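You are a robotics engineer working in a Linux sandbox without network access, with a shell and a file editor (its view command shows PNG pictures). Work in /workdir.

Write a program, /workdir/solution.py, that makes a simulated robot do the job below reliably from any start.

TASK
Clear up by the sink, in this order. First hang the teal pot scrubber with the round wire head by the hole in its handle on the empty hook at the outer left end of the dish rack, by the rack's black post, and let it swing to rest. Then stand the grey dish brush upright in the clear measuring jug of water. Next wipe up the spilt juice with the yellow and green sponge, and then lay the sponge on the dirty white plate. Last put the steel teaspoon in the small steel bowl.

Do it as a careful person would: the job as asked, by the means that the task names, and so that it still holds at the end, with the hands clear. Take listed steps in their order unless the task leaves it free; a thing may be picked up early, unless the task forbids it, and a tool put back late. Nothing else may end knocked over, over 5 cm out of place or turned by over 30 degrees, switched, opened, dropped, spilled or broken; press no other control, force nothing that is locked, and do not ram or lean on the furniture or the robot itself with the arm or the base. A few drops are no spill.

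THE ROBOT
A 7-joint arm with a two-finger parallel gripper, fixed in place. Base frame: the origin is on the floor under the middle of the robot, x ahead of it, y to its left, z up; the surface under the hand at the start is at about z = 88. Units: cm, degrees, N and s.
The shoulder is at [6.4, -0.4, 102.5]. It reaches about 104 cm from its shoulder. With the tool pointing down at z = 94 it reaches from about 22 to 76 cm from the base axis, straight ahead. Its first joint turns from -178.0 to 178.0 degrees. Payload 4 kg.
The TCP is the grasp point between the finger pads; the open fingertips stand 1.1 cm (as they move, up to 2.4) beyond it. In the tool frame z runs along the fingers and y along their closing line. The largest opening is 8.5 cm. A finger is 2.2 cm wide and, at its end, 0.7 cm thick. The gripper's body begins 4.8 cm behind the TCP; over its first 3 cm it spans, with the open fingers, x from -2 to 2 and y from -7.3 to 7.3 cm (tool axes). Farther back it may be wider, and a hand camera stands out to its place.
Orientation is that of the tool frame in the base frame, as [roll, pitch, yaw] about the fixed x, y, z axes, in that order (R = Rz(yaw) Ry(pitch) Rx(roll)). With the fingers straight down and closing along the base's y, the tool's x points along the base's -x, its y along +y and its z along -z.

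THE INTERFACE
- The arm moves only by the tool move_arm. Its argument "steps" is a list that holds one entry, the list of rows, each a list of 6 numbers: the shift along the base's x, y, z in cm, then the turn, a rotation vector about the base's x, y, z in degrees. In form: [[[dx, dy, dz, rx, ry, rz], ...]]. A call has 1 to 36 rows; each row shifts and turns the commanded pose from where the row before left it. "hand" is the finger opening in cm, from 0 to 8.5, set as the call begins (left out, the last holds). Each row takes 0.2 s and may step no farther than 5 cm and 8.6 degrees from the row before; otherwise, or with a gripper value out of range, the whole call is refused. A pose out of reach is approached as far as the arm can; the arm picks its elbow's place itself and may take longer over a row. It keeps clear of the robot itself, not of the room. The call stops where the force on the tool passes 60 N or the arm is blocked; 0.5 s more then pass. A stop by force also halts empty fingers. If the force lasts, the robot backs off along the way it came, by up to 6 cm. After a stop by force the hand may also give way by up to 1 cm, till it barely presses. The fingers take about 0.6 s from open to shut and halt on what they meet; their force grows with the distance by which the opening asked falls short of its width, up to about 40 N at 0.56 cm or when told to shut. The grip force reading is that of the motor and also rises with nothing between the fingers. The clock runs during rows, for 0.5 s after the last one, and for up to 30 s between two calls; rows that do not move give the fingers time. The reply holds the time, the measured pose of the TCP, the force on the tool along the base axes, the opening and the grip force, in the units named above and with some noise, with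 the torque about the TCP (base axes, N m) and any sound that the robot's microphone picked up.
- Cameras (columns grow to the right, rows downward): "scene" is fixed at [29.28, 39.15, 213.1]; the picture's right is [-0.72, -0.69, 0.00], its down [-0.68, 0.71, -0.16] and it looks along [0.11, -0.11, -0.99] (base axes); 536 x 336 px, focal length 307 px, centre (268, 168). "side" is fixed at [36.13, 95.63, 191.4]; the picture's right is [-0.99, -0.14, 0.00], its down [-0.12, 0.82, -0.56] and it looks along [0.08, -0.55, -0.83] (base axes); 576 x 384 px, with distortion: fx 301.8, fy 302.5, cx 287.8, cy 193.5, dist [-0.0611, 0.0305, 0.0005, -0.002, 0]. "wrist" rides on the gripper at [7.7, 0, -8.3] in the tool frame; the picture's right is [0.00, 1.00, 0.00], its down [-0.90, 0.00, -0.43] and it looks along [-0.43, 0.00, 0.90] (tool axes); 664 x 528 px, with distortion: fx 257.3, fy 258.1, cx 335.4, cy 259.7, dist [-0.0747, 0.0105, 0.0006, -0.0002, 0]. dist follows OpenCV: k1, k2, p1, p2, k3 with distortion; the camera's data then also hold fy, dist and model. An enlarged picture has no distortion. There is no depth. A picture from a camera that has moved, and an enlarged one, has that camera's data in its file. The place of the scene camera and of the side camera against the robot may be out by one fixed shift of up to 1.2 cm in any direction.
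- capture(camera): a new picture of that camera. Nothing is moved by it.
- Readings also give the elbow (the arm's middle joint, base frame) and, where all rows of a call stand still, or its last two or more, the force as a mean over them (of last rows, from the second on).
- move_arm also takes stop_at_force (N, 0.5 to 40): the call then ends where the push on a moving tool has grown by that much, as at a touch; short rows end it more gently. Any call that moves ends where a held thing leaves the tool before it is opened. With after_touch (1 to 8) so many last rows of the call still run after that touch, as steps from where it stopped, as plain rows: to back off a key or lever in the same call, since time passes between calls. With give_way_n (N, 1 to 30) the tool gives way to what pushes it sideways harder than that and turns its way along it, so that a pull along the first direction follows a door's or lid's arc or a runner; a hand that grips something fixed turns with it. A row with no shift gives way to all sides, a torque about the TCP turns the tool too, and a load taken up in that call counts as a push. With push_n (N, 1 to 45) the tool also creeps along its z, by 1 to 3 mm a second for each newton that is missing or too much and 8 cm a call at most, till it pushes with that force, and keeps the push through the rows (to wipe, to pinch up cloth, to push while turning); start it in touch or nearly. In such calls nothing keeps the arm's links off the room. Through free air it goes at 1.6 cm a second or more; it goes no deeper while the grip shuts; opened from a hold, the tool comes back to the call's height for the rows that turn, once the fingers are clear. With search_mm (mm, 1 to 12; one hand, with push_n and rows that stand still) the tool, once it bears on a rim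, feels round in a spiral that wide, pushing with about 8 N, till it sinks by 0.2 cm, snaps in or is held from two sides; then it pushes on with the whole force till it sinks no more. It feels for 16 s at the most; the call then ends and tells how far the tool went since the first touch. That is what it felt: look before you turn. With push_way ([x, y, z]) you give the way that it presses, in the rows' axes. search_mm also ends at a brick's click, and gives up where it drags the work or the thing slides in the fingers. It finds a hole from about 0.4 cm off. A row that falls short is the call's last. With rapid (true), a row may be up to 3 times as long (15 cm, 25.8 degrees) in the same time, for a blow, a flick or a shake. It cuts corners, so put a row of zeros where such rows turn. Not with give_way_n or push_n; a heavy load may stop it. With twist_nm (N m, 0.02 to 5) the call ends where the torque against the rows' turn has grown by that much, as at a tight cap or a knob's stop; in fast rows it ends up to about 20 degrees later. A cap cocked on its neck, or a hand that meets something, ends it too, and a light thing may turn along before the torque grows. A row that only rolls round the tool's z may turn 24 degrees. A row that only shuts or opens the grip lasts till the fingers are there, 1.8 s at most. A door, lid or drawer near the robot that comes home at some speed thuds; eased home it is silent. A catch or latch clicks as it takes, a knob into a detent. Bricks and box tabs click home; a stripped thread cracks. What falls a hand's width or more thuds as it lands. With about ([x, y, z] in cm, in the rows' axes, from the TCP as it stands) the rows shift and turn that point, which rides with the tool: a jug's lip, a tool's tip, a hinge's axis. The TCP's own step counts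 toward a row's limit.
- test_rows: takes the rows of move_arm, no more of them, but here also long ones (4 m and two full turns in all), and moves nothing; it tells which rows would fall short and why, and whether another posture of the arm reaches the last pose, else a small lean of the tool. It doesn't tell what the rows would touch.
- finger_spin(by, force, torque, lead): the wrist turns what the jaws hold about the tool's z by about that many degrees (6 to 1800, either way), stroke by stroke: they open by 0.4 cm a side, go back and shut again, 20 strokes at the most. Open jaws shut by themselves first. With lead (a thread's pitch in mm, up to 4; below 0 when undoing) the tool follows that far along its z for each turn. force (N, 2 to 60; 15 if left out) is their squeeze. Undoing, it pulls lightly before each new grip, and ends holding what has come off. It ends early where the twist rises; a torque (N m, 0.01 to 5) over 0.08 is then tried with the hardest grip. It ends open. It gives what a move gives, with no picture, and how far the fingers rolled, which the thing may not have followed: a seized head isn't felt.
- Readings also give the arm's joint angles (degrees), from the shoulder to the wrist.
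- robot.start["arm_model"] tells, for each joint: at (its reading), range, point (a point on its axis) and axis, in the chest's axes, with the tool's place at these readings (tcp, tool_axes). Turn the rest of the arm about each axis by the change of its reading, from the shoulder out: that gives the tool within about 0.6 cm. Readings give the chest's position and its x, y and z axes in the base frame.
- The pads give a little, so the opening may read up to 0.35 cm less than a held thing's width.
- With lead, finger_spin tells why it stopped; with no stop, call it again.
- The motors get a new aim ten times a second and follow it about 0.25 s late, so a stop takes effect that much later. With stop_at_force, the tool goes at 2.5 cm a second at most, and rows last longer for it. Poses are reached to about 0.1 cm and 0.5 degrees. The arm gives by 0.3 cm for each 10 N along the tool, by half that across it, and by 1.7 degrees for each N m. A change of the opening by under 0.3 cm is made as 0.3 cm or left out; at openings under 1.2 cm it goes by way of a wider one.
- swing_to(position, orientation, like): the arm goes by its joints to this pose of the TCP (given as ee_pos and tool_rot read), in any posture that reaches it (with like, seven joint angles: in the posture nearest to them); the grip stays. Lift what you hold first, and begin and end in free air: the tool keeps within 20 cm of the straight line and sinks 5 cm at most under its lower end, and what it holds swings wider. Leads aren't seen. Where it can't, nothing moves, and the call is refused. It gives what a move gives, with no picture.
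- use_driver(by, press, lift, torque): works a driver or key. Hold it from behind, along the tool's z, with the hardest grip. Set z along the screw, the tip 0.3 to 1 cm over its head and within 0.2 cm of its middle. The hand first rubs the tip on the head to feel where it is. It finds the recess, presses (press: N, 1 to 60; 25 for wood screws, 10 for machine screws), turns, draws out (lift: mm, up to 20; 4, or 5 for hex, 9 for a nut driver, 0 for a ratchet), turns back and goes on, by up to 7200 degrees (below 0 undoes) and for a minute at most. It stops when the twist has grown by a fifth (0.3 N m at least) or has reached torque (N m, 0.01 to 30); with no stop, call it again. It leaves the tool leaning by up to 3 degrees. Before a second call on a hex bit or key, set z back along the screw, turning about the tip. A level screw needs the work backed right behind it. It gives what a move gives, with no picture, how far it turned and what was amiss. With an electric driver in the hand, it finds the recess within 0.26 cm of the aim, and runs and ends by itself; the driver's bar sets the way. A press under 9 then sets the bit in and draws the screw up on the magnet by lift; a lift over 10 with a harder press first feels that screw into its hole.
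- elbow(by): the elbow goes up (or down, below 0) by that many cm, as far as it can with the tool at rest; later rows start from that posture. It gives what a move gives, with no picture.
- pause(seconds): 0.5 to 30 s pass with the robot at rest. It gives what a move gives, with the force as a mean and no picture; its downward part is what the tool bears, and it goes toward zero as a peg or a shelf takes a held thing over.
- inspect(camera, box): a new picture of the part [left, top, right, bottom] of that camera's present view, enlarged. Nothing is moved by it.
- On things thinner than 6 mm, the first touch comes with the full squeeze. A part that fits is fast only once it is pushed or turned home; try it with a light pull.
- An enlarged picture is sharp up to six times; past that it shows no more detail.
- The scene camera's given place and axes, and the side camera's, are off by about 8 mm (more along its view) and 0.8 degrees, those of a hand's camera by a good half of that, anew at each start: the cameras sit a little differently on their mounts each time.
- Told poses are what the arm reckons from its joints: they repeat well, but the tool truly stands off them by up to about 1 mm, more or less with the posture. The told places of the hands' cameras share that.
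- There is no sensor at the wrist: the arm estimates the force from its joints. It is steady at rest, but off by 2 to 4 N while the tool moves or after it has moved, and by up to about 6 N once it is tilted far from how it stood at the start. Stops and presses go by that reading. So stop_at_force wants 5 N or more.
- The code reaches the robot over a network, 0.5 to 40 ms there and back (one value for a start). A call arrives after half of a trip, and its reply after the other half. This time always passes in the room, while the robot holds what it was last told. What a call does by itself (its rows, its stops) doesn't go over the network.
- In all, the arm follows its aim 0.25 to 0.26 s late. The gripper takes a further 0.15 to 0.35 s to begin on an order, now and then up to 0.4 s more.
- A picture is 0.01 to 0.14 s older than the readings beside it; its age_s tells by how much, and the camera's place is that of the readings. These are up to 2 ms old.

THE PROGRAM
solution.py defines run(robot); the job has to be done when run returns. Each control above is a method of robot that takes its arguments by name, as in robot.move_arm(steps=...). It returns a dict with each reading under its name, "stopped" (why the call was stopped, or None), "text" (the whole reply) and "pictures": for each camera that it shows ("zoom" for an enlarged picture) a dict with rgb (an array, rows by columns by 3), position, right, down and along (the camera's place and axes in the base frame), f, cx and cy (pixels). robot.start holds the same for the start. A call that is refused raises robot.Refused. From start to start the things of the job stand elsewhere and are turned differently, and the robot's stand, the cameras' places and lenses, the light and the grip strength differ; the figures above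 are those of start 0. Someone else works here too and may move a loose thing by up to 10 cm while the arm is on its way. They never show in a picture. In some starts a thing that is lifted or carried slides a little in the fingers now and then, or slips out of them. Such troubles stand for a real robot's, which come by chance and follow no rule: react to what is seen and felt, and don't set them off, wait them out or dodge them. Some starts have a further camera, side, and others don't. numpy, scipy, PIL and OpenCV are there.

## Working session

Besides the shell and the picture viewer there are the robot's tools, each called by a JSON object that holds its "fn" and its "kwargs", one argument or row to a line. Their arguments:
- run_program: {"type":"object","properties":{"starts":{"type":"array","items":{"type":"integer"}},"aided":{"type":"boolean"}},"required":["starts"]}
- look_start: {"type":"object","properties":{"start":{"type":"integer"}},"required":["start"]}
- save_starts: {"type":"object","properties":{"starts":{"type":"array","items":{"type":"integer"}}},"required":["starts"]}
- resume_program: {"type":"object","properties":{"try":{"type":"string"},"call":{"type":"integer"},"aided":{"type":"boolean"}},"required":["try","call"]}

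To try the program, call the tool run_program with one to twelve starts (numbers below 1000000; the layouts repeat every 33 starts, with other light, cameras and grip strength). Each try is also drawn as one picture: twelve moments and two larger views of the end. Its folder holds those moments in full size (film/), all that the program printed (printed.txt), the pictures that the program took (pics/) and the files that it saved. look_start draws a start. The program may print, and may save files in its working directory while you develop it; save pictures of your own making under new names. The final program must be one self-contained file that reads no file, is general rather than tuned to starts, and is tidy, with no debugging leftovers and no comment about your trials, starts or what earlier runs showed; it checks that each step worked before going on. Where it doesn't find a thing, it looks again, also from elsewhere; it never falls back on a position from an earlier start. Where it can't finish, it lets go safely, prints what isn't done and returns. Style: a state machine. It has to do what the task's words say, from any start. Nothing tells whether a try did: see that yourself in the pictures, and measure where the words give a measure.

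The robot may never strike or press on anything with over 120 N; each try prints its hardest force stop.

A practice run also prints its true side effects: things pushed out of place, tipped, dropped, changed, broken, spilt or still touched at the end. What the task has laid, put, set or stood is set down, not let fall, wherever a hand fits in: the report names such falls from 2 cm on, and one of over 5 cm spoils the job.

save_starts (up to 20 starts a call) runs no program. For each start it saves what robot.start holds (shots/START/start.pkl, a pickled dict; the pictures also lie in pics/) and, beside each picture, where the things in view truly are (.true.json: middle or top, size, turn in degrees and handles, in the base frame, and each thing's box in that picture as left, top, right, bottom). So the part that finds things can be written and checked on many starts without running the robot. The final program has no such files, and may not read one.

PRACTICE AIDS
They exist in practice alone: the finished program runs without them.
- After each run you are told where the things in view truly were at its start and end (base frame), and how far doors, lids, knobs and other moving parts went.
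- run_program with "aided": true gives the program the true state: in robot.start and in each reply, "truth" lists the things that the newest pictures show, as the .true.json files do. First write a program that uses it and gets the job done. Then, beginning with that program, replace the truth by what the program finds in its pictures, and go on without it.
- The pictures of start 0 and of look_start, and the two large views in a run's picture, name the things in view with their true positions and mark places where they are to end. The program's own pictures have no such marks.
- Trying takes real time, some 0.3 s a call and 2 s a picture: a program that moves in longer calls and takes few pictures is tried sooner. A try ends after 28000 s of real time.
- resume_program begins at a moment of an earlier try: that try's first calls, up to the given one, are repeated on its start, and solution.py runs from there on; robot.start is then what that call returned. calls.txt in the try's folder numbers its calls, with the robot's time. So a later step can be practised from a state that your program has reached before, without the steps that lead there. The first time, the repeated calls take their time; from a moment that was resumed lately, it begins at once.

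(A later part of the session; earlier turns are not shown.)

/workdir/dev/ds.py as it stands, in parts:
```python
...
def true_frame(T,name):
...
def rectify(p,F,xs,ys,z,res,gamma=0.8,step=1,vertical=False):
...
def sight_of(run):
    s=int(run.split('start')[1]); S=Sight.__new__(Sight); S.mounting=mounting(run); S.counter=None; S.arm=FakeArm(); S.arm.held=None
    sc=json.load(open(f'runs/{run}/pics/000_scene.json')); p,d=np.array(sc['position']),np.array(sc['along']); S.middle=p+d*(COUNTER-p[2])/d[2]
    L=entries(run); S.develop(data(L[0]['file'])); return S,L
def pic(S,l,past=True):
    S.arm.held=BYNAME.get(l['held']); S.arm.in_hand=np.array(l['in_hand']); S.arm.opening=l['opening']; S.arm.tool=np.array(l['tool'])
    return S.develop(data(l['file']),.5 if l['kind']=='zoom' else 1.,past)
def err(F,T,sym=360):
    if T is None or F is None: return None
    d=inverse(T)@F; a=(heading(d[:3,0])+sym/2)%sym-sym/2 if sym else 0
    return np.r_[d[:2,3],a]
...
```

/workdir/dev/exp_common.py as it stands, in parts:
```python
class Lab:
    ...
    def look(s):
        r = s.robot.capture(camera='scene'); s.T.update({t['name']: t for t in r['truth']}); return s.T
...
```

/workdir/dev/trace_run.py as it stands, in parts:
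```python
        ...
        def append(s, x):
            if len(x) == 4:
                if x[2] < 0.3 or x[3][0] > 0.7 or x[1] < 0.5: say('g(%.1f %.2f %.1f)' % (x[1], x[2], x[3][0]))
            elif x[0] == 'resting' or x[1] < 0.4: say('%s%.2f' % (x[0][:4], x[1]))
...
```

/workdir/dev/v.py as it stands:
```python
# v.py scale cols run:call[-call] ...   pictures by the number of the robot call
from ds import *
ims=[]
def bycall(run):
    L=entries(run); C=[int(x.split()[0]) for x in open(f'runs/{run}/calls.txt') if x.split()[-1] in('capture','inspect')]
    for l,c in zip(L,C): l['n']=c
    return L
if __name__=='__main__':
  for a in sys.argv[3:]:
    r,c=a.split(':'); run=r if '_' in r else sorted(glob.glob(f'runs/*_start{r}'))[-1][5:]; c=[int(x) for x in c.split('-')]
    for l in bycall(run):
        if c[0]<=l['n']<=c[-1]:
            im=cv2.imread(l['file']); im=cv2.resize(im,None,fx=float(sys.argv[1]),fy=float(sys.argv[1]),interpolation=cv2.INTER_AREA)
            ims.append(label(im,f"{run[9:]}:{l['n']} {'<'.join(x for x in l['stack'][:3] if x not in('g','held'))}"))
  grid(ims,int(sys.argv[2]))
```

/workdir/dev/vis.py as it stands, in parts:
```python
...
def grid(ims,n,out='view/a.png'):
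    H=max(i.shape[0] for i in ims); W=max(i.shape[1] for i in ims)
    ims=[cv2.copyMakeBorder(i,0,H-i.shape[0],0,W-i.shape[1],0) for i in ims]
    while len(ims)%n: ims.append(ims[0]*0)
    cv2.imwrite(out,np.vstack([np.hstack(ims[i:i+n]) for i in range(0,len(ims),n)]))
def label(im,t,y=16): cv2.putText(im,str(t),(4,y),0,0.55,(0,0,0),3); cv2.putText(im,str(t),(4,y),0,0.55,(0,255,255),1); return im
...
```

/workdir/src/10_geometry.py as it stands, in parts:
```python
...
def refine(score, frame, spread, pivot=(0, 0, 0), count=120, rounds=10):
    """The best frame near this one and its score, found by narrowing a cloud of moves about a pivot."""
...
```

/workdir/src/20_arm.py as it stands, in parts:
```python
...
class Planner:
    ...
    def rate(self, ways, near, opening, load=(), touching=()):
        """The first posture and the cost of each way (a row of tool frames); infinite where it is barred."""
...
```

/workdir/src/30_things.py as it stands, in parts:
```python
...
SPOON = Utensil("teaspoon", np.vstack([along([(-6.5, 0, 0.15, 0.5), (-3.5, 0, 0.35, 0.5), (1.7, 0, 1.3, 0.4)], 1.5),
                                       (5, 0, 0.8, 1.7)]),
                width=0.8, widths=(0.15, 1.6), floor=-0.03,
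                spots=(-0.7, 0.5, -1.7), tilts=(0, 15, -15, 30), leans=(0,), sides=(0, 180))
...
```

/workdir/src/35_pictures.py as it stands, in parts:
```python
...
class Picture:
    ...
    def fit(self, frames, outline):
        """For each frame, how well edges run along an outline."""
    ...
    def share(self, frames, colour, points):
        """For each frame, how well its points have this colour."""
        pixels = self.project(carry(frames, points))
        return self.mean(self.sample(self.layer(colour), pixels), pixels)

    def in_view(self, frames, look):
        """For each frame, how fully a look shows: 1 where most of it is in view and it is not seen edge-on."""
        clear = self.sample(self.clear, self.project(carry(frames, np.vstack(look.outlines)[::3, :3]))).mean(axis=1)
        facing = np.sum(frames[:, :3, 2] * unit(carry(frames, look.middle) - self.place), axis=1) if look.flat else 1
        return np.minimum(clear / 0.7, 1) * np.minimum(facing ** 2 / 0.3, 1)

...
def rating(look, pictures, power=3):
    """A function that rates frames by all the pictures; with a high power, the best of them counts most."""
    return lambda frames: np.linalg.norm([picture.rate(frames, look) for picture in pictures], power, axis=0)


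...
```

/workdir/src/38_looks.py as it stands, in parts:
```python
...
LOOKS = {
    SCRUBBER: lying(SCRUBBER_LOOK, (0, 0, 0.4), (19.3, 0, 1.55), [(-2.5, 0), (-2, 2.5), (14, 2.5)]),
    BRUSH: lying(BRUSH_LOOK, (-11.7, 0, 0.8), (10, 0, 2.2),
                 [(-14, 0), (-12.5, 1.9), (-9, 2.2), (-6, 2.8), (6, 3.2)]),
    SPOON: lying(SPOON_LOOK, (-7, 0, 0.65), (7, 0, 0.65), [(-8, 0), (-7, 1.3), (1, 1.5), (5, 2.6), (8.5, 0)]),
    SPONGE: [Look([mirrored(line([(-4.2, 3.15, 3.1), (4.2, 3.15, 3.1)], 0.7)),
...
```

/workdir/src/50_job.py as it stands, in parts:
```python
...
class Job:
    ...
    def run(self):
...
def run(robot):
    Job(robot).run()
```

{"fn": "run_program", "kwargs": {
  "starts": [5,13,22,23,25,27,28,30,32],
  "aided": true
}}

```text
start 5: the program ran to its end; ended at 273 s after 161 calls; force stops 0; side effects: none; picture: runs/028_start5/film.png
truly, at the start (base frame, cm): pot scrubber middle [41.5, 17.9, 89.4], turned 0.0 degrees; can opener hook top [91.0, 8.0, 116.7], turned -90.0 degrees; dish brush middle [67.5, 47.2, 90.0], turned 1.0 degrees; sponge middle [60.0, 39.5, 89.6]; lunch plate middle [38.0, 55.2, 89.0], turned 84.0 degrees; teaspoon middle [36.0, 35.0, 88.7], turned -90.0 degrees; steel bowl middle [86.5, -5.0, 90.7], turned -90.0 degrees; measuring jug middle [57.4, 2.7, 95.2], turned 95.0 degrees
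truly, at the end (base frame, cm): pot scrubber middle [90.7, 8.0, 105.3], turned 88.0 degrees; can opener hook top [91.0, 8.0, 116.7], turned -90.0 degrees; dish brush middle [57.7, 3.8, 99.8], turned -88.0 degrees; sponge middle [37.9, 55.1, 90.2]; lunch plate middle [38.0, 55.2, 89.0], turned 84.0 degrees; teaspoon middle [86.3, -7.5, 91.8], turned 108.0 degrees; steel bowl middle [85.2, -5.4, 90.7], turned -92.0 degrees; measuring jug middle [57.4, 2.7, 95.2], turned 95.0 degrees; patterned bowl middle [84.6, -5.9, 127.3], turned 94.0 degrees; marbled dish middle [85.3, -11.8, 128.6], turned 96.0 degrees; rice bowl middle [84.6, -1.9, 128.1], turned -66.0 degrees
truly, parts that move: cutlery drawer slides from 0 (shut) to 420 (open) mm: 0 at the start, 0 to 0 on the way, 0 at the end; utensil drawer slides from 0 (shut) to 420 (open) mm: 0 at the start, 0 to 0 on the way, 0 at the end; spray bottle trigger turns from 0 (shut) to 20 (open) degrees: -0 at the start, -0 to -0 on the way, -0 at the end; tea drawer slides from 0 (shut) to 420 (open) mm: 0 at the start, 0 to 0 on the way, 0 at the end; tap spout turns from 0 (shut) to 35 (open) degrees: 0 at the start, 0 to 0 on the way, 0 at the end; tap lever turns from 0 (shut) to 48 (open) degrees: 0 at the start, 0 to 0 on the way, 0 at the end
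SURVEY@0 teaspoon? FIND_HOOK@10 PICK@19 g(1.0 0.13 3.3)
pick: the pot scrubber is no longer where it was
RECOVER@30 PICK@34 HANG@44 CHECK@58 PICK@64 slid(0.9,1) STAND@77 CHECK@94 rest0.68 PICK@97 WIPE@106 CHECK@113 LAY@116 CHECK@125 rest0.91 PICK@128 PUT@141 CHECK@154 rest0.32 PARK@156 tilt 59 clock 273 cpu 23

start 13: the program ran to its end; ended at 294 s after 174 calls; force stops 0; side effects: none; picture: runs/028_start13/film.png
truly, at the start (base frame, cm): pot scrubber middle [36.5, 7.9, 89.4], turned 0.0 degrees; can opener hook top [86.0, -2.0, 116.7], turned -90.0 degrees; dish brush middle [62.5, 37.2, 90.0], turned 1.0 degrees; sponge middle [59.3, 44.7, 89.6]; lunch plate middle [40.9, 53.2, 89.0], turned -12.0 degrees; teaspoon middle [29.3, 29.6, 88.7], turned 161.0 degrees; steel bowl middle [81.6, -15.0, 90.7], turned -90.0 degrees; plastic beaker middle [64.5, 19.6, 97.7], turned -90.0 degrees; plastic beaker middle [64.5, 19.6, 94.3], turned -90.0 degrees
truly, at the end (base frame, cm): pot scrubber middle [85.7, -2.0, 105.3], turned 91.0 degrees; can opener hook top [86.0, -2.0, 116.7], turned -90.0 degrees; dish brush middle [60.3, -4.2, 99.1], turned -46.0 degrees; sponge middle [40.6, 53.7, 90.2]; lunch plate middle [40.9, 53.2, 89.0], turned -12.0 degrees; teaspoon middle [81.1, -17.8, 91.8], turned 90.0 degrees; steel bowl middle [81.4, -15.2, 90.7], turned -91.0 degrees; measuring jug middle [61.7, -7.4, 95.2], turned -128.0 degrees; patterned bowl middle [79.6, -15.9, 127.3], turned 94.0 degrees; rice bowl middle [79.6, -11.8, 128.1], turned -66.0 degrees; marbled dish middle [80.3, -21.8, 128.6], turned 96.0 degrees
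truly, parts that move: cutlery drawer slides from 0 (shut) to 420 (open) mm: 0 at the start, 0 to 0 on the way, 0 at the end; utensil drawer slides from 0 (shut) to 420 (open) mm: 0 at the start, 0 to 0 on the way, 0 at the end; spray bottle trigger turns from 0 (shut) to 20 (open) degrees: -0 at the start, -0 to -0 on the way, -0 at the end; tea drawer slides from 0 (shut) to 420 (open) mm: 0 at the start, 0 to 0 on the way, 0 at the end; kettle switch turns from 0 (shut) to 14 (open) degrees: 0 at the start, 0 to 0 on the way, 0 at the end; tap spout turns from 0 (shut) to 35 (open) degrees: 0 at the start, 0 to 0 on the way, 0 at the end
SURVEY@0 FIND_HOOK@10 PICK@20 HANG@33 CHECK@50 PICK@60 STOPPED(stopped in row 6: the held thing left the tool; the commande)
pick: the dish brush slipped out of the fingers
RECOVER@72 PICK@78 slid(1.0,2) STAND@90 CHECK@107 rest0.48 PICK@112 WIPE@124 CHECK@131 LAY@134 CHECK@143 rest0.86 PICK@145 g(0.9 0.18 0.7) PUT@157 CHECK@169 rest0.35 PARK@172 tilt 122 clock 294 cpu 29

start 22: the program ran to its end; ended at 297 s after 171 calls; force stops 0; side effects: none; picture: runs/028_start22/film.png
truly, at the start (base frame, cm): pot scrubber middle [36.5, 17.9, 89.4], turned 0.0 degrees; can opener hook top [86.0, 8.0, 116.7], turned -90.0 degrees; dish brush middle [62.5, 47.2, 90.0], turned 1.0 degrees; sponge middle [55.0, 39.5, 89.6]; lunch plate middle [33.4, 59.5, 89.0], turned -90.0 degrees; teaspoon middle [29.8, 39.9, 88.7], turned 26.0 degrees; steel bowl middle [81.5, -5.0, 90.7], turned -90.0 degrees; plastic beaker middle [64.5, 29.6, 97.7], turned -90.0 degrees; plastic beaker middle [64.5, 29.6, 94.3], turned -90.0 degrees; measuring jug middle [51.8, 0.4, 95.2], turned 32.0 degrees; salt spoon middle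 [72.1, 20.7, 97.6], turned -115.0 degrees; sugar jar lid middle [71.7, 27.7, 98.1], turned -90.0 degrees; salt jar lid middle [72.1, 20.7, 98.3], turned -90.0 degrees
truly, at the end (base frame, cm): pot scrubber middle [85.7, 8.0, 105.3], turned 86.0 degrees; can opener hook top [86.0, 8.0, 116.7], turned -90.0 degrees; dish brush middle [48.4, 1.7, 99.1], turned -47.0 degrees; sponge middle [33.5, 59.2, 90.2]; lunch plate middle [33.4, 59.5, 89.0], turned -90.0 degrees; teaspoon middle [80.6, -3.1, 91.2], turned -124.0 degrees; steel bowl middle [80.0, -4.7, 90.7], turned -88.0 degrees; measuring jug middle [51.8, 0.4, 95.2], turned 32.0 degrees; patterned bowl middle [79.6, -5.9, 127.3], turned 94.0 degrees; marbled dish middle [80.3, -11.8, 128.6], turned 96.0 degrees; rice bowl middle [79.6, -1.9, 128.1], turned -66.0 degrees; tap spout middle [79.2, -29.5, 114.0], turned to 0.0 degrees (shut 0.0, open 35.0); ribbed glass middle [84.4, -20.0, 130.3], turned -90.0 degrees
truly, parts that move: tap spout turns from 0 (shut) to 35 (open) degrees: 0 at the start, 0 to 0 on the way, 0 at the end; cutlery drawer slides from 0 (shut) to 420 (open) mm: 0 at the start, 0 to 0 on the way, 0 at the end; utensil drawer slides from 0 (shut) to 420 (open) mm: 0 at the start, 0 to 0 on the way, 0 at the end; spray bottle trigger turns from 0 (shut) to 20 (open) degrees: -0 at the start, -0 to -0 on the way, -0 at the end; tea drawer slides from 0 (shut) to 420 (open) mm: 0 at the start, 0 to 0 on the way, 0 at the end; kettle switch turns from 0 (shut) to 14 (open) degrees: 0 at the start, 0 to 0 on the way, 0 at the end
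SURVEY@0 FIND_HOOK@10 PICK@19 HANG@32 CHECK@51 PICK@57 slid(1.2,1) STAND@70 CHECK@91 rest0.45 PICK@95 WIPE@105 CHECK@112 LAY@116 CHECK@125 rest0.91 PICK@127 PUT@138 STOPPED(the held thing left the tool; the commanded pose is now the )
put: the teaspoon slipped out of the fingers
RECOVER@139 PICK@145 g(1.0 0.26 0.1) PUT@154 g(0.0 0.07 10.1) CHECK@164 rest0.35 PARK@168 tilt 122 clock 297 cpu 27

start 23: the program ran to its end; ended at 285 s after 163 calls; force stops 0; side effects: none; picture: runs/028_start23/film.png
truly, at the start (base frame, cm): pot scrubber middle [36.5, 17.9, 89.4], turned 0.0 degrees; can opener hook top [86.0, 8.0, 116.7], turned -90.0 degrees; dish brush middle [62.5, 47.2, 90.0], turned 1.0 degrees; sponge middle [55.0, 39.5, 89.6]; lunch plate middle [56.4, 65.5, 89.0], turned -161.0 degrees; teaspoon middle [26.6, 48.6, 88.7], turned -77.0 degrees; steel bowl middle [81.5, -5.0, 90.7], turned -90.0 degrees
truly, at the end (base frame, cm): pot scrubber middle [85.7, 8.0, 105.3], turned 86.0 degrees; can opener hook top [86.0, 8.0, 116.7], turned -90.0 degrees; dish brush middle [60.5, 4.3, 99.1], turned -69.0 degrees; sponge middle [57.0, 65.7, 90.2]; lunch plate middle [56.4, 65.5, 89.0], turned -161.0 degrees; teaspoon middle [80.7, -2.2, 91.8], turned -106.0 degrees; steel bowl middle [80.1, -4.7, 90.7], turned -86.0 degrees; patterned bowl middle [79.6, -5.9, 127.3], turned 94.0 degrees; marbled dish middle [80.3, -11.8, 128.6], turned 96.0 degrees; rice bowl middle [79.6, -1.9, 128.1], turned -66.0 degrees; measuring jug middle [60.2, 0.9, 95.2], turned -162.0 degrees; tap spout middle [79.2, -29.5, 114.0], turned to 0.0 degrees (shut 0.0, open 35.0); ribbed glass middle [84.4, -20.0, 130.3], turned -90.0 degrees
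truly, parts that move: tap spout turns from 0 (shut) to 35 (open) degrees: 0 at the start, 0 to 0 on the way, 0 at the end; cutlery drawer slides from 0 (shut) to 420 (open) mm: 0 at the start, 0 to 0 on the way, 0 at the end; utensil drawer slides from 0 (shut) to 420 (open) mm: 0 at the start, 0 to 0 on the way, 0 at the end; tea drawer slides from 0 (shut) to 420 (open) mm: 0 at the start, 0 to 0 on the way, 0 at the end; spray bottle trigger turns from 0 (shut) to 20 (open) degrees: -0 at the start, -0 to -0 on the way, -0 at the end; kettle switch turns from 0 (shut) to 14 (open) degrees: 0 at the start, 0 to 0 on the way, 0 at the end
SURVEY@0 FIND_HOOK@10 PICK@19 HANG@32 CHECK@50 PICK@58 slid(1.5,3) STAND@71 CHECK@90 rest0.43 PICK@97 g(0.1 0.04 1.2) WIPE@108 CHECK@116 LAY@120 g(0.3 0.15 0.3) CHECK@131 rest0.90 PICK@134 PUT@145 CHECK@157 rest0.41 PARK@160 tilt 122 clock 285 cpu 28

start 25: the program ran to its end; ended at 302 s after 214 calls; force stops 0; side effects: none; picture: runs/028_start25/film.png
truly, at the start (base frame, cm): pot scrubber middle [31.5, -7.1, 89.4], turned 0.0 degrees; can opener hook top [81.0, -17.0, 116.7], turned -90.0 degrees; dish brush middle [57.5, 22.2, 90.0], turned 1.0 degrees; sponge middle [50.0, 14.5, 89.6]; lunch plate middle [28.6, 32.7, 89.0], turned -103.0 degrees; teaspoon middle [21.2, 7.4, 88.7], turned -95.0 degrees; steel bowl middle [76.5, -30.0, 90.7], turned -90.0 degrees; plastic beaker middle [59.5, 4.6, 97.7], turned -90.0 degrees; plastic beaker middle [59.5, 4.6, 94.3], turned -90.0 degrees; sugar jar lid middle [66.7, 2.7, 98.1], turned -90.0 degrees; salt spoon middle [67.1, -4.3, 97.6], turned -115.0 degrees; salt jar lid middle [67.1, -4.3, 98.3], turned -90.0 degrees
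truly, at the end (base frame, cm): pot scrubber middle [80.5, -17.0, 105.4], turned 85.0 degrees; can opener hook top [81.0, -17.0, 116.7], turned -90.0 degrees; dish brush middle [50.8, -23.8, 99.1], turned -15.0 degrees; sponge middle [28.7, 33.1, 90.2]; lunch plate middle [28.6, 32.7, 89.0], turned -103.0 degrees; teaspoon middle [21.2, 7.4, 88.7], turned -95.0 degrees; steel bowl middle [76.5, -30.0, 90.7], turned -90.0 degrees; measuring jug middle [53.4, -25.9, 95.2], turned -105.0 degrees; rice bowl middle [74.6, -26.9, 128.1], turned -66.0 degrees; patterned bowl middle [74.6, -30.9, 127.3], turned 94.0 degrees; marbled dish middle [75.3, -36.8, 128.6], turned 96.0 degrees; salt spoon middle [67.1, -4.3, 97.6], turned -115.0 degrees; salt jar lid middle [67.1, -4.3, 98.3], turned -90.0 degrees; plastic beaker middle [59.5, 4.6, 97.7], turned -90.0 degrees
truly, parts that move: tap spout turns from 0 (shut) to 35 (open) degrees: 0 at the start, 0 to 0 on the way, 0 at the end; cutlery drawer slides from 0 (shut) to 420 (open) mm: 0 at the start, 0 to 0 on the way, 0 at the end; utensil drawer slides from 0 (shut) to 420 (open) mm: 0 at the start, 0 to 0 on the way, 0 at the end; tea drawer slides from 0 (shut) to 420 (open) mm: 0 at the start, 0 to 0 on the way, 0 at the end; spray bottle trigger turns from 0 (shut) to 20 (open) degrees: -0 at the start, -0 to -0 on the way, -0 at the end
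SURVEY@0 teaspoon? FIND_HOOK@10 PICK@20 g(1.0 0.30 8.8)
pick: the pot scrubber is no longer where it was
RECOVER@29 PICK@33 HANG@43 CHECK@59 PICK@65 STAND@79 CHECK@96 rest0.40 PICK@99 WIPE@109 CHECK@116 LAY@119 CHECK@128 rest0.95 PICK@132 teaspoon? teaspoon? teaspoon? teaspoon? teaspoon?
pick: the teaspoon is nowhere to be seen
RECOVER@164 teaspoon? teaspoon? teaspoon? teaspoon? teaspoon? CHECK@198 rest0.14 rest0.21 rest0.29 PARK@210 tilt 122 clock 302 cpu 31

start 27: the program ran to its end; ended at 258 s after 151 calls; force stops 0; side effects: none; picture: runs/028_start27/film.png
truly, at the start (base frame, cm): pot scrubber middle [36.5, 12.9, 89.4], turned 0.0 degrees; can opener hook top [86.0, 3.0, 116.7], turned -90.0 degrees; dish brush middle [62.5, 42.2, 90.0], turned 1.0 degrees; sponge middle [57.9, 57.2, 89.6]; lunch plate middle [34.8, 52.9, 89.0], turned 86.0 degrees; teaspoon middle [29.8, 38.9, 88.7], turned 180.0 degrees; steel bowl middle [81.5, -10.0, 90.7], turned -90.0 degrees; measuring jug middle [55.9, 8.6, 95.2], turned 92.0 degrees; plastic beaker middle [64.5, 24.6, 97.7], turned -90.0 degrees; plastic beaker middle [64.5, 24.6, 94.3], turned -90.0 degrees; salt spoon middle [72.1, 15.7, 97.6], turned -115.0 degrees; sugar jar lid middle [71.7, 22.7, 98.1], turned -90.0 degrees; salt jar lid middle [72.1, 15.7, 98.3], turned -90.0 degrees; sugar jar middle [71.7, 22.7, 93.2], turned -90.0 degrees; salt jar middle [72.1, 15.7, 93.2], turned -90.0 degrees
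truly, at the end (base frame, cm): pot scrubber middle [85.7, 3.1, 105.3], turned 84.0 degrees; can opener hook top [86.0, 3.0, 116.7], turned -90.0 degrees; dish brush middle [56.4, 9.7, 99.8], turned -89.0 degrees; sponge middle [35.4, 52.7, 90.2]; lunch plate middle [34.8, 52.9, 89.0], turned 86.0 degrees; teaspoon middle [79.8, -13.5, 92.1], turned 65.0 degrees; steel bowl middle [81.2, -10.0, 90.7], turned -91.0 degrees; patterned bowl middle [79.6, -10.9, 127.3], turned 94.0 degrees; rice bowl middle [79.6, -6.9, 128.1], turned -66.0 degrees; measuring jug middle [55.9, 8.6, 95.2], turned 92.0 degrees; marbled dish middle [80.3, -16.8, 128.6], turned 96.0 degrees; ribbed glass middle [84.4, -25.0, 130.3], turned -90.0 degrees
truly, parts that move: cutlery drawer slides from 0 (shut) to 420 (open) mm: 0 at the start, 0 to 0 on the way, 0 at the end; utensil drawer slides from 0 (shut) to 420 (open) mm: 0 at the start, 0 to 0 on the way, 0 at the end; spray bottle trigger turns from 0 (shut) to 20 (open) degrees: -0 at the start, -0 to -0 on the way, -0 at the end; tea drawer slides from 0 (shut) to 420 (open) mm: 0 at the start, 0 to 0 on the way, 0 at the end; kettle switch turns from 0 (shut) to 14 (open) degrees: 0 at the start, 0 to 0 on the way, 0 at the end; tap spout turns from 0 (shut) to 35 (open) degrees: 0 at the start, 0 to 0 on the way, 0 at the end; tap lever turns from 0 (shut) to 48 (open) degrees: 0 at the start, 0 to 0 on the way, 0 at the end
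SURVEY@0 FIND_HOOK@10 PICK@19 HANG@32 CHECK@48 PICK@54 STAND@68 CHECK@85 rest0.50 PICK@88 WIPE@98 CHECK@107 LAY@111 CHECK@120 rest0.87 PICK@122 PUT@133 g(0.0 0.01 1.4) CHECK@145 rest0.36 PARK@149 tilt 59 clock 258 cpu 22

start 28: the program ran to its end; ended at 249 s after 143 calls; force stops 0; side effects: none; picture: runs/028_start28/film.png
truly, at the start (base frame, cm): pot scrubber middle [42.1, -16.7, 89.4], turned -45.0 degrees; can opener hook top [70.0, -58.7, 116.7], turned -135.0 degrees; dish brush middle [81.1, -14.3, 90.0], turned -44.0 degrees; sponge middle [68.2, -15.1, 89.6]; lunch plate middle [72.6, 13.9, 89.0], turned 44.0 degrees; teaspoon middle [45.7, 3.1, 88.7], turned -136.0 degrees; steel bowl middle [57.7, -64.7, 90.7], turned -135.0 degrees; measuring jug middle [47.5, -35.5, 95.2], turned -164.0 degrees
truly, at the end (base frame, cm): pot scrubber middle [69.9, -58.4, 105.3], turned 32.0 degrees; can opener hook top [70.0, -58.7, 116.7], turned -135.0 degrees; dish brush middle [48.8, -32.4, 99.3], turned -84.0 degrees; sponge middle [73.2, 13.8, 90.2]; lunch plate middle [72.6, 13.9, 89.0], turned 44.0 degrees; teaspoon middle [57.9, -62.3, 91.6], turned -169.0 degrees; steel bowl middle [56.7, -63.2, 90.7], turned -130.0 degrees; patterned bowl middle [55.7, -64.0, 127.3], turned 49.0 degrees; measuring jug middle [47.5, -35.5, 95.2], turned -164.0 degrees; rice bowl middle [58.5, -61.1, 128.1], turned -111.0 degrees
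truly, parts that move: cutlery drawer slides from 0 (shut) to 420 (open) mm: 0 at the start, 0 to 0 on the way, 0 at the end; utensil drawer slides from 0 (shut) to 420 (open) mm: 0 at the start, 0 to 0 on the way, 0 at the end; tea drawer slides from 0 (shut) to 420 (open) mm: 0 at the start, 0 to 0 on the way, 0 at the end; tap spout turns from 0 (shut) to 35 (open) degrees: 0 at the start, 0 to 0 on the way, 0 at the end
SURVEY@0 FIND_HOOK@11 PICK@20 HANG@34 CHECK@48 PICK@54 STAND@66 CHECK@82 rest0.24 PICK@86 WIPE@95 CHECK@102 LAY@105 CHECK@114 rest0.86 PICK@116 PUT@127 CHECK@138 rest0.37 PARK@140 tilt 105 clock 249 cpu 23

start 30: the program ran to its end; ended at 302 s after 194 calls; force stops 0; side effects: none; picture: runs/028_start30/film.png
truly, at the start (base frame, cm): pot scrubber middle [36.5, 7.9, 89.4], turned 0.0 degrees; can opener hook top [86.0, -2.0, 116.7], turned -90.0 degrees; dish brush middle [62.5, 37.2, 90.0], turned 1.0 degrees; sponge middle [55.0, 29.5, 89.6]; lunch plate middle [46.0, 53.0, 89.0], turned -82.0 degrees; teaspoon middle [25.4, 31.9, 88.7], turned -90.0 degrees; steel bowl middle [81.6, -15.0, 90.7], turned -90.0 degrees
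truly, at the end (base frame, cm): pot scrubber middle [85.7, -1.9, 105.3], turned 80.0 degrees; can opener hook top [86.0, -2.0, 116.7], turned -90.0 degrees; dish brush middle [56.1, -8.3, 99.2], turned -13.0 degrees; sponge middle [46.4, 53.4, 90.2]; lunch plate middle [46.0, 53.0, 89.0], turned -82.0 degrees; teaspoon middle [82.9, -17.9, 91.9], turned 89.0 degrees; steel bowl middle [81.6, -15.0, 90.7], turned -90.0 degrees; measuring jug middle [57.3, -9.3, 95.2], turned 175.0 degrees; patterned bowl middle [79.6, -15.9, 127.3], turned 94.0 degrees; rice bowl middle [79.6, -11.8, 128.1], turned -66.0 degrees; marbled dish middle [80.3, -21.8, 128.6], turned 96.0 degrees
truly, parts that move: cutlery drawer slides from 0 (shut) to 420 (open) mm: 0 at the start, 0 to 0 on the way, 0 at the end; utensil drawer slides from 0 (shut) to 420 (open) mm: 0 at the start, 0 to 0 on the way, 0 at the end; spray bottle trigger turns from 0 (shut) to 20 (open) degrees: -0 at the start, -0 to -0 on the way, -0 at the end; tea drawer slides from 0 (shut) to 420 (open) mm: 0 at the start, 0 to 0 on the way, 0 at the end; kettle switch turns from 0 (shut) to 14 (open) degrees: 0 at the start, 0 to 0 on the way, 0 at the end; tap spout turns from 0 (shut) to 35 (open) degrees: 0 at the start, 0 to 0 on the way, 0 at the end; tap lever turns from 0 (shut) to 48 (open) degrees: 0 at the start, 0 to 0 on the way, 0 at the end
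SURVEY@0 teaspoon? FIND_HOOK@9 PICK@18 STOPPED(stopped in row 5: the held thing left the tool; the commande)
pick: the pot scrubber slipped out of the fingers
RECOVER@30 PICK@34 HANG@44 CHECK@60 PICK@80 STAND@93 CHECK@111 rest0.46 PICK@115 WIPE@125 CHECK@133 LAY@136 CHECK@145 rest0.91 PICK@147 teaspoon? teaspoon? g(1.0 0.37 0.8) PUT@173 CHECK@187 rest0.32 PARK@189 tilt 115 clock 302 cpu 28

start 32: the program ran to its end; ended at 262 s after 152 calls; force stops 0; side effects: none; picture: runs/028_start32/film.png
truly, at the start (base frame, cm): pot scrubber middle [41.5, 17.9, 89.4], turned 0.0 degrees; can opener hook top [91.0, 8.0, 116.7], turned -90.0 degrees; dish brush middle [67.5, 47.2, 90.0], turned 1.0 degrees; sponge middle [67.9, 57.7, 89.6]; lunch plate middle [42.0, 57.0, 89.0], turned -90.0 degrees; teaspoon middle [32.3, 35.1, 88.7], turned 75.0 degrees; steel bowl middle [86.5, -5.0, 90.7], turned -90.0 degrees; measuring jug middle [57.7, 15.0, 95.2], turned -167.0 degrees
truly, at the end (base frame, cm): pot scrubber middle [90.7, 8.0, 105.3], turned 88.0 degrees; can opener hook top [91.0, 8.0, 116.7], turned -90.0 degrees; dish brush middle [59.7, 17.8, 99.8], turned -94.0 degrees; sponge middle [42.0, 56.9, 90.2]; lunch plate middle [42.0, 57.0, 89.0], turned -90.0 degrees; teaspoon middle [87.9, -8.7, 92.1], turned 111.0 degrees; steel bowl middle [86.5, -5.0, 90.7], turned -90.0 degrees; patterned bowl middle [84.6, -5.9, 127.3], turned 94.0 degrees; marbled dish middle [85.3, -11.8, 128.6], turned 96.0 degrees; rice bowl middle [84.6, -1.9, 128.1], turned -66.0 degrees; measuring jug middle [57.7, 15.0, 95.2], turned -167.0 degrees
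truly, parts that move: cutlery drawer slides from 0 (shut) to 420 (open) mm: 0 at the start, 0 to 0 on the way, 0 at the end; utensil drawer slides from 0 (shut) to 420 (open) mm: 0 at the start, 0 to 0 on the way, 0 at the end; tap spout turns from 0 (shut) to 35 (open) degrees: 0 at the start, 0 to 0 on the way, 0 at the end; spray bottle trigger turns from 0 (shut) to 20 (open) degrees: -0 at the start, -0 to -0 on the way, -0 at the end; tea drawer slides from 0 (shut) to 420 (open) mm: 0 at the start, 0 to 0 on the way, 0 at the end; kettle switch turns from 0 (shut) to 14 (open) degrees: 0 at the start, 0 to 0 on the way, 0 at the end; tap lever turns from 0 (shut) to 48 (open) degrees: 0 at the start, 0 to 0 on the way, 0 at the end
SURVEY@0 FIND_HOOK@10 PICK@19 HANG@33 CHECK@50 PICK@62 slid(1.7,2) STAND@75 slid(1.4,3) slid(1.1,2) g(0.5 0.26 0.3) CHECK@92 rest0.58 PICK@94 WIPE@104 CHECK@111 LAY@114 CHECK@123 rest0.89 PICK@126 g(1.0 0.40 0.7) PUT@136 g(0.0 0.00 0.3) CHECK@147 rest0.31 PARK@150 tilt 59 clock 262 cpu 23
```

```bash
cd /workdir/dev; python - <<'E'
from v import *
ims=[]
for run,a,b in(('028_start25',1,165),('028_start30',1,173)):
    S,_=sight_of(run); k=0
    for l in bycall(run):
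        if a<=l['n']<=b and (l['n']<9 or l['step'].startswith('put')):
            p=pic(S,l); T=true_frame(l['known'],'teaspoon'); look=LOOKS[SPOON][0]
            if T is None or p.in_view(T[None],look)[0]<.3: continue
            f,s=refine(rating(look.alone,[p]),T,(.3,.3,0,0,0,1.5))
            print(run[9:],l['n'],l['kind'],err(f,T),'full %.2f alone %.2f view %.2f'%(p.rate(f[None],look)[0],s,p.in_view(T[None],look)[0]),np.array([p.fit(f[None],o)[0] for o in look.outlines]),np.array([p.share(f[None],c,q)[0] for c,q in look.colours]))
            ims.append(label(rectify(p,T,(-12,12),(-6,6),.5,.06,1,50),'%s:%d'%(run[9:],l['n'])))
grid(ims,3)
E
```

```text
25 6 wrist [-0.31  0.21  1.02] full 0.07 alone 0.32 view 1.00 [0.74 0.48 0.47] [0.75 0.59 0.44 0.21]
25 8 wrist [-0.04  0.34  1.73] full 0.07 alone 0.21 view 1.00 [0.64 0.57 0.19] [0.62 0.56 0.56 0.35]
25 135 wrist [-0.28  0.34  2.4 ] full 0.08 alone 0.28 view 1.00 [0.67 0.59 0.3 ] [0.67 0.62 0.53 0.29]
25 146 wrist [-0.37  0.15  1.3 ] full 0.07 alone 0.36 view 1.00 [0.73 0.62 0.5 ] [0.71 0.64 0.45 0.19]
25 161 wrist [-1.19  0.28  3.78] full 0.03 alone 0.23 view 0.82 [0.61 0.25 0.63] [0.65 0.52 0.31 0.12]
30 5 wrist [-0.43  0.26  0.81] full 0.28 alone 0.43 view 1.00 [0.68 0.65 0.61] [0.72 0.76 0.88 0.64]
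30 149 wrist [-0.5   0.41  1.29] full 0.02 alone 0.09 view 0.54 [0.63 0.25 0.25] [0.77 0.25 0.52 0.32]
30 160 wrist [-0.43  0.26  0.77] full 0.16 alone 0.43 view 1.00 [0.67 0.69 0.58] [0.73 0.74 0.66 0.4 ]
30 162 zoom [-0.38  0.81  1.07] full 0.28 alone 0.37 view 1.00 [0.39 0.72 0.53] [0.7  0.8  0.88 0.79]
30 166 wrist [-0.3   0.57  2.42] full 0.16 alone 0.35 view 1.00 [0.5  0.49 0.54] [0.77 0.71 0.65 0.52]
30 167 zoom [-0.25  0.56  2.88] full 0.18 alone 0.34 view 1.00 [0.55 0.39 0.47] [0.81 0.73 0.73 0.58]
30 170 wrist [ 0.07  0.05 -0.56] full 0.11 alone 0.37 view 1.00 [0.58 0.35 0.46] [0.83 0.81 0.64 0.26]
```

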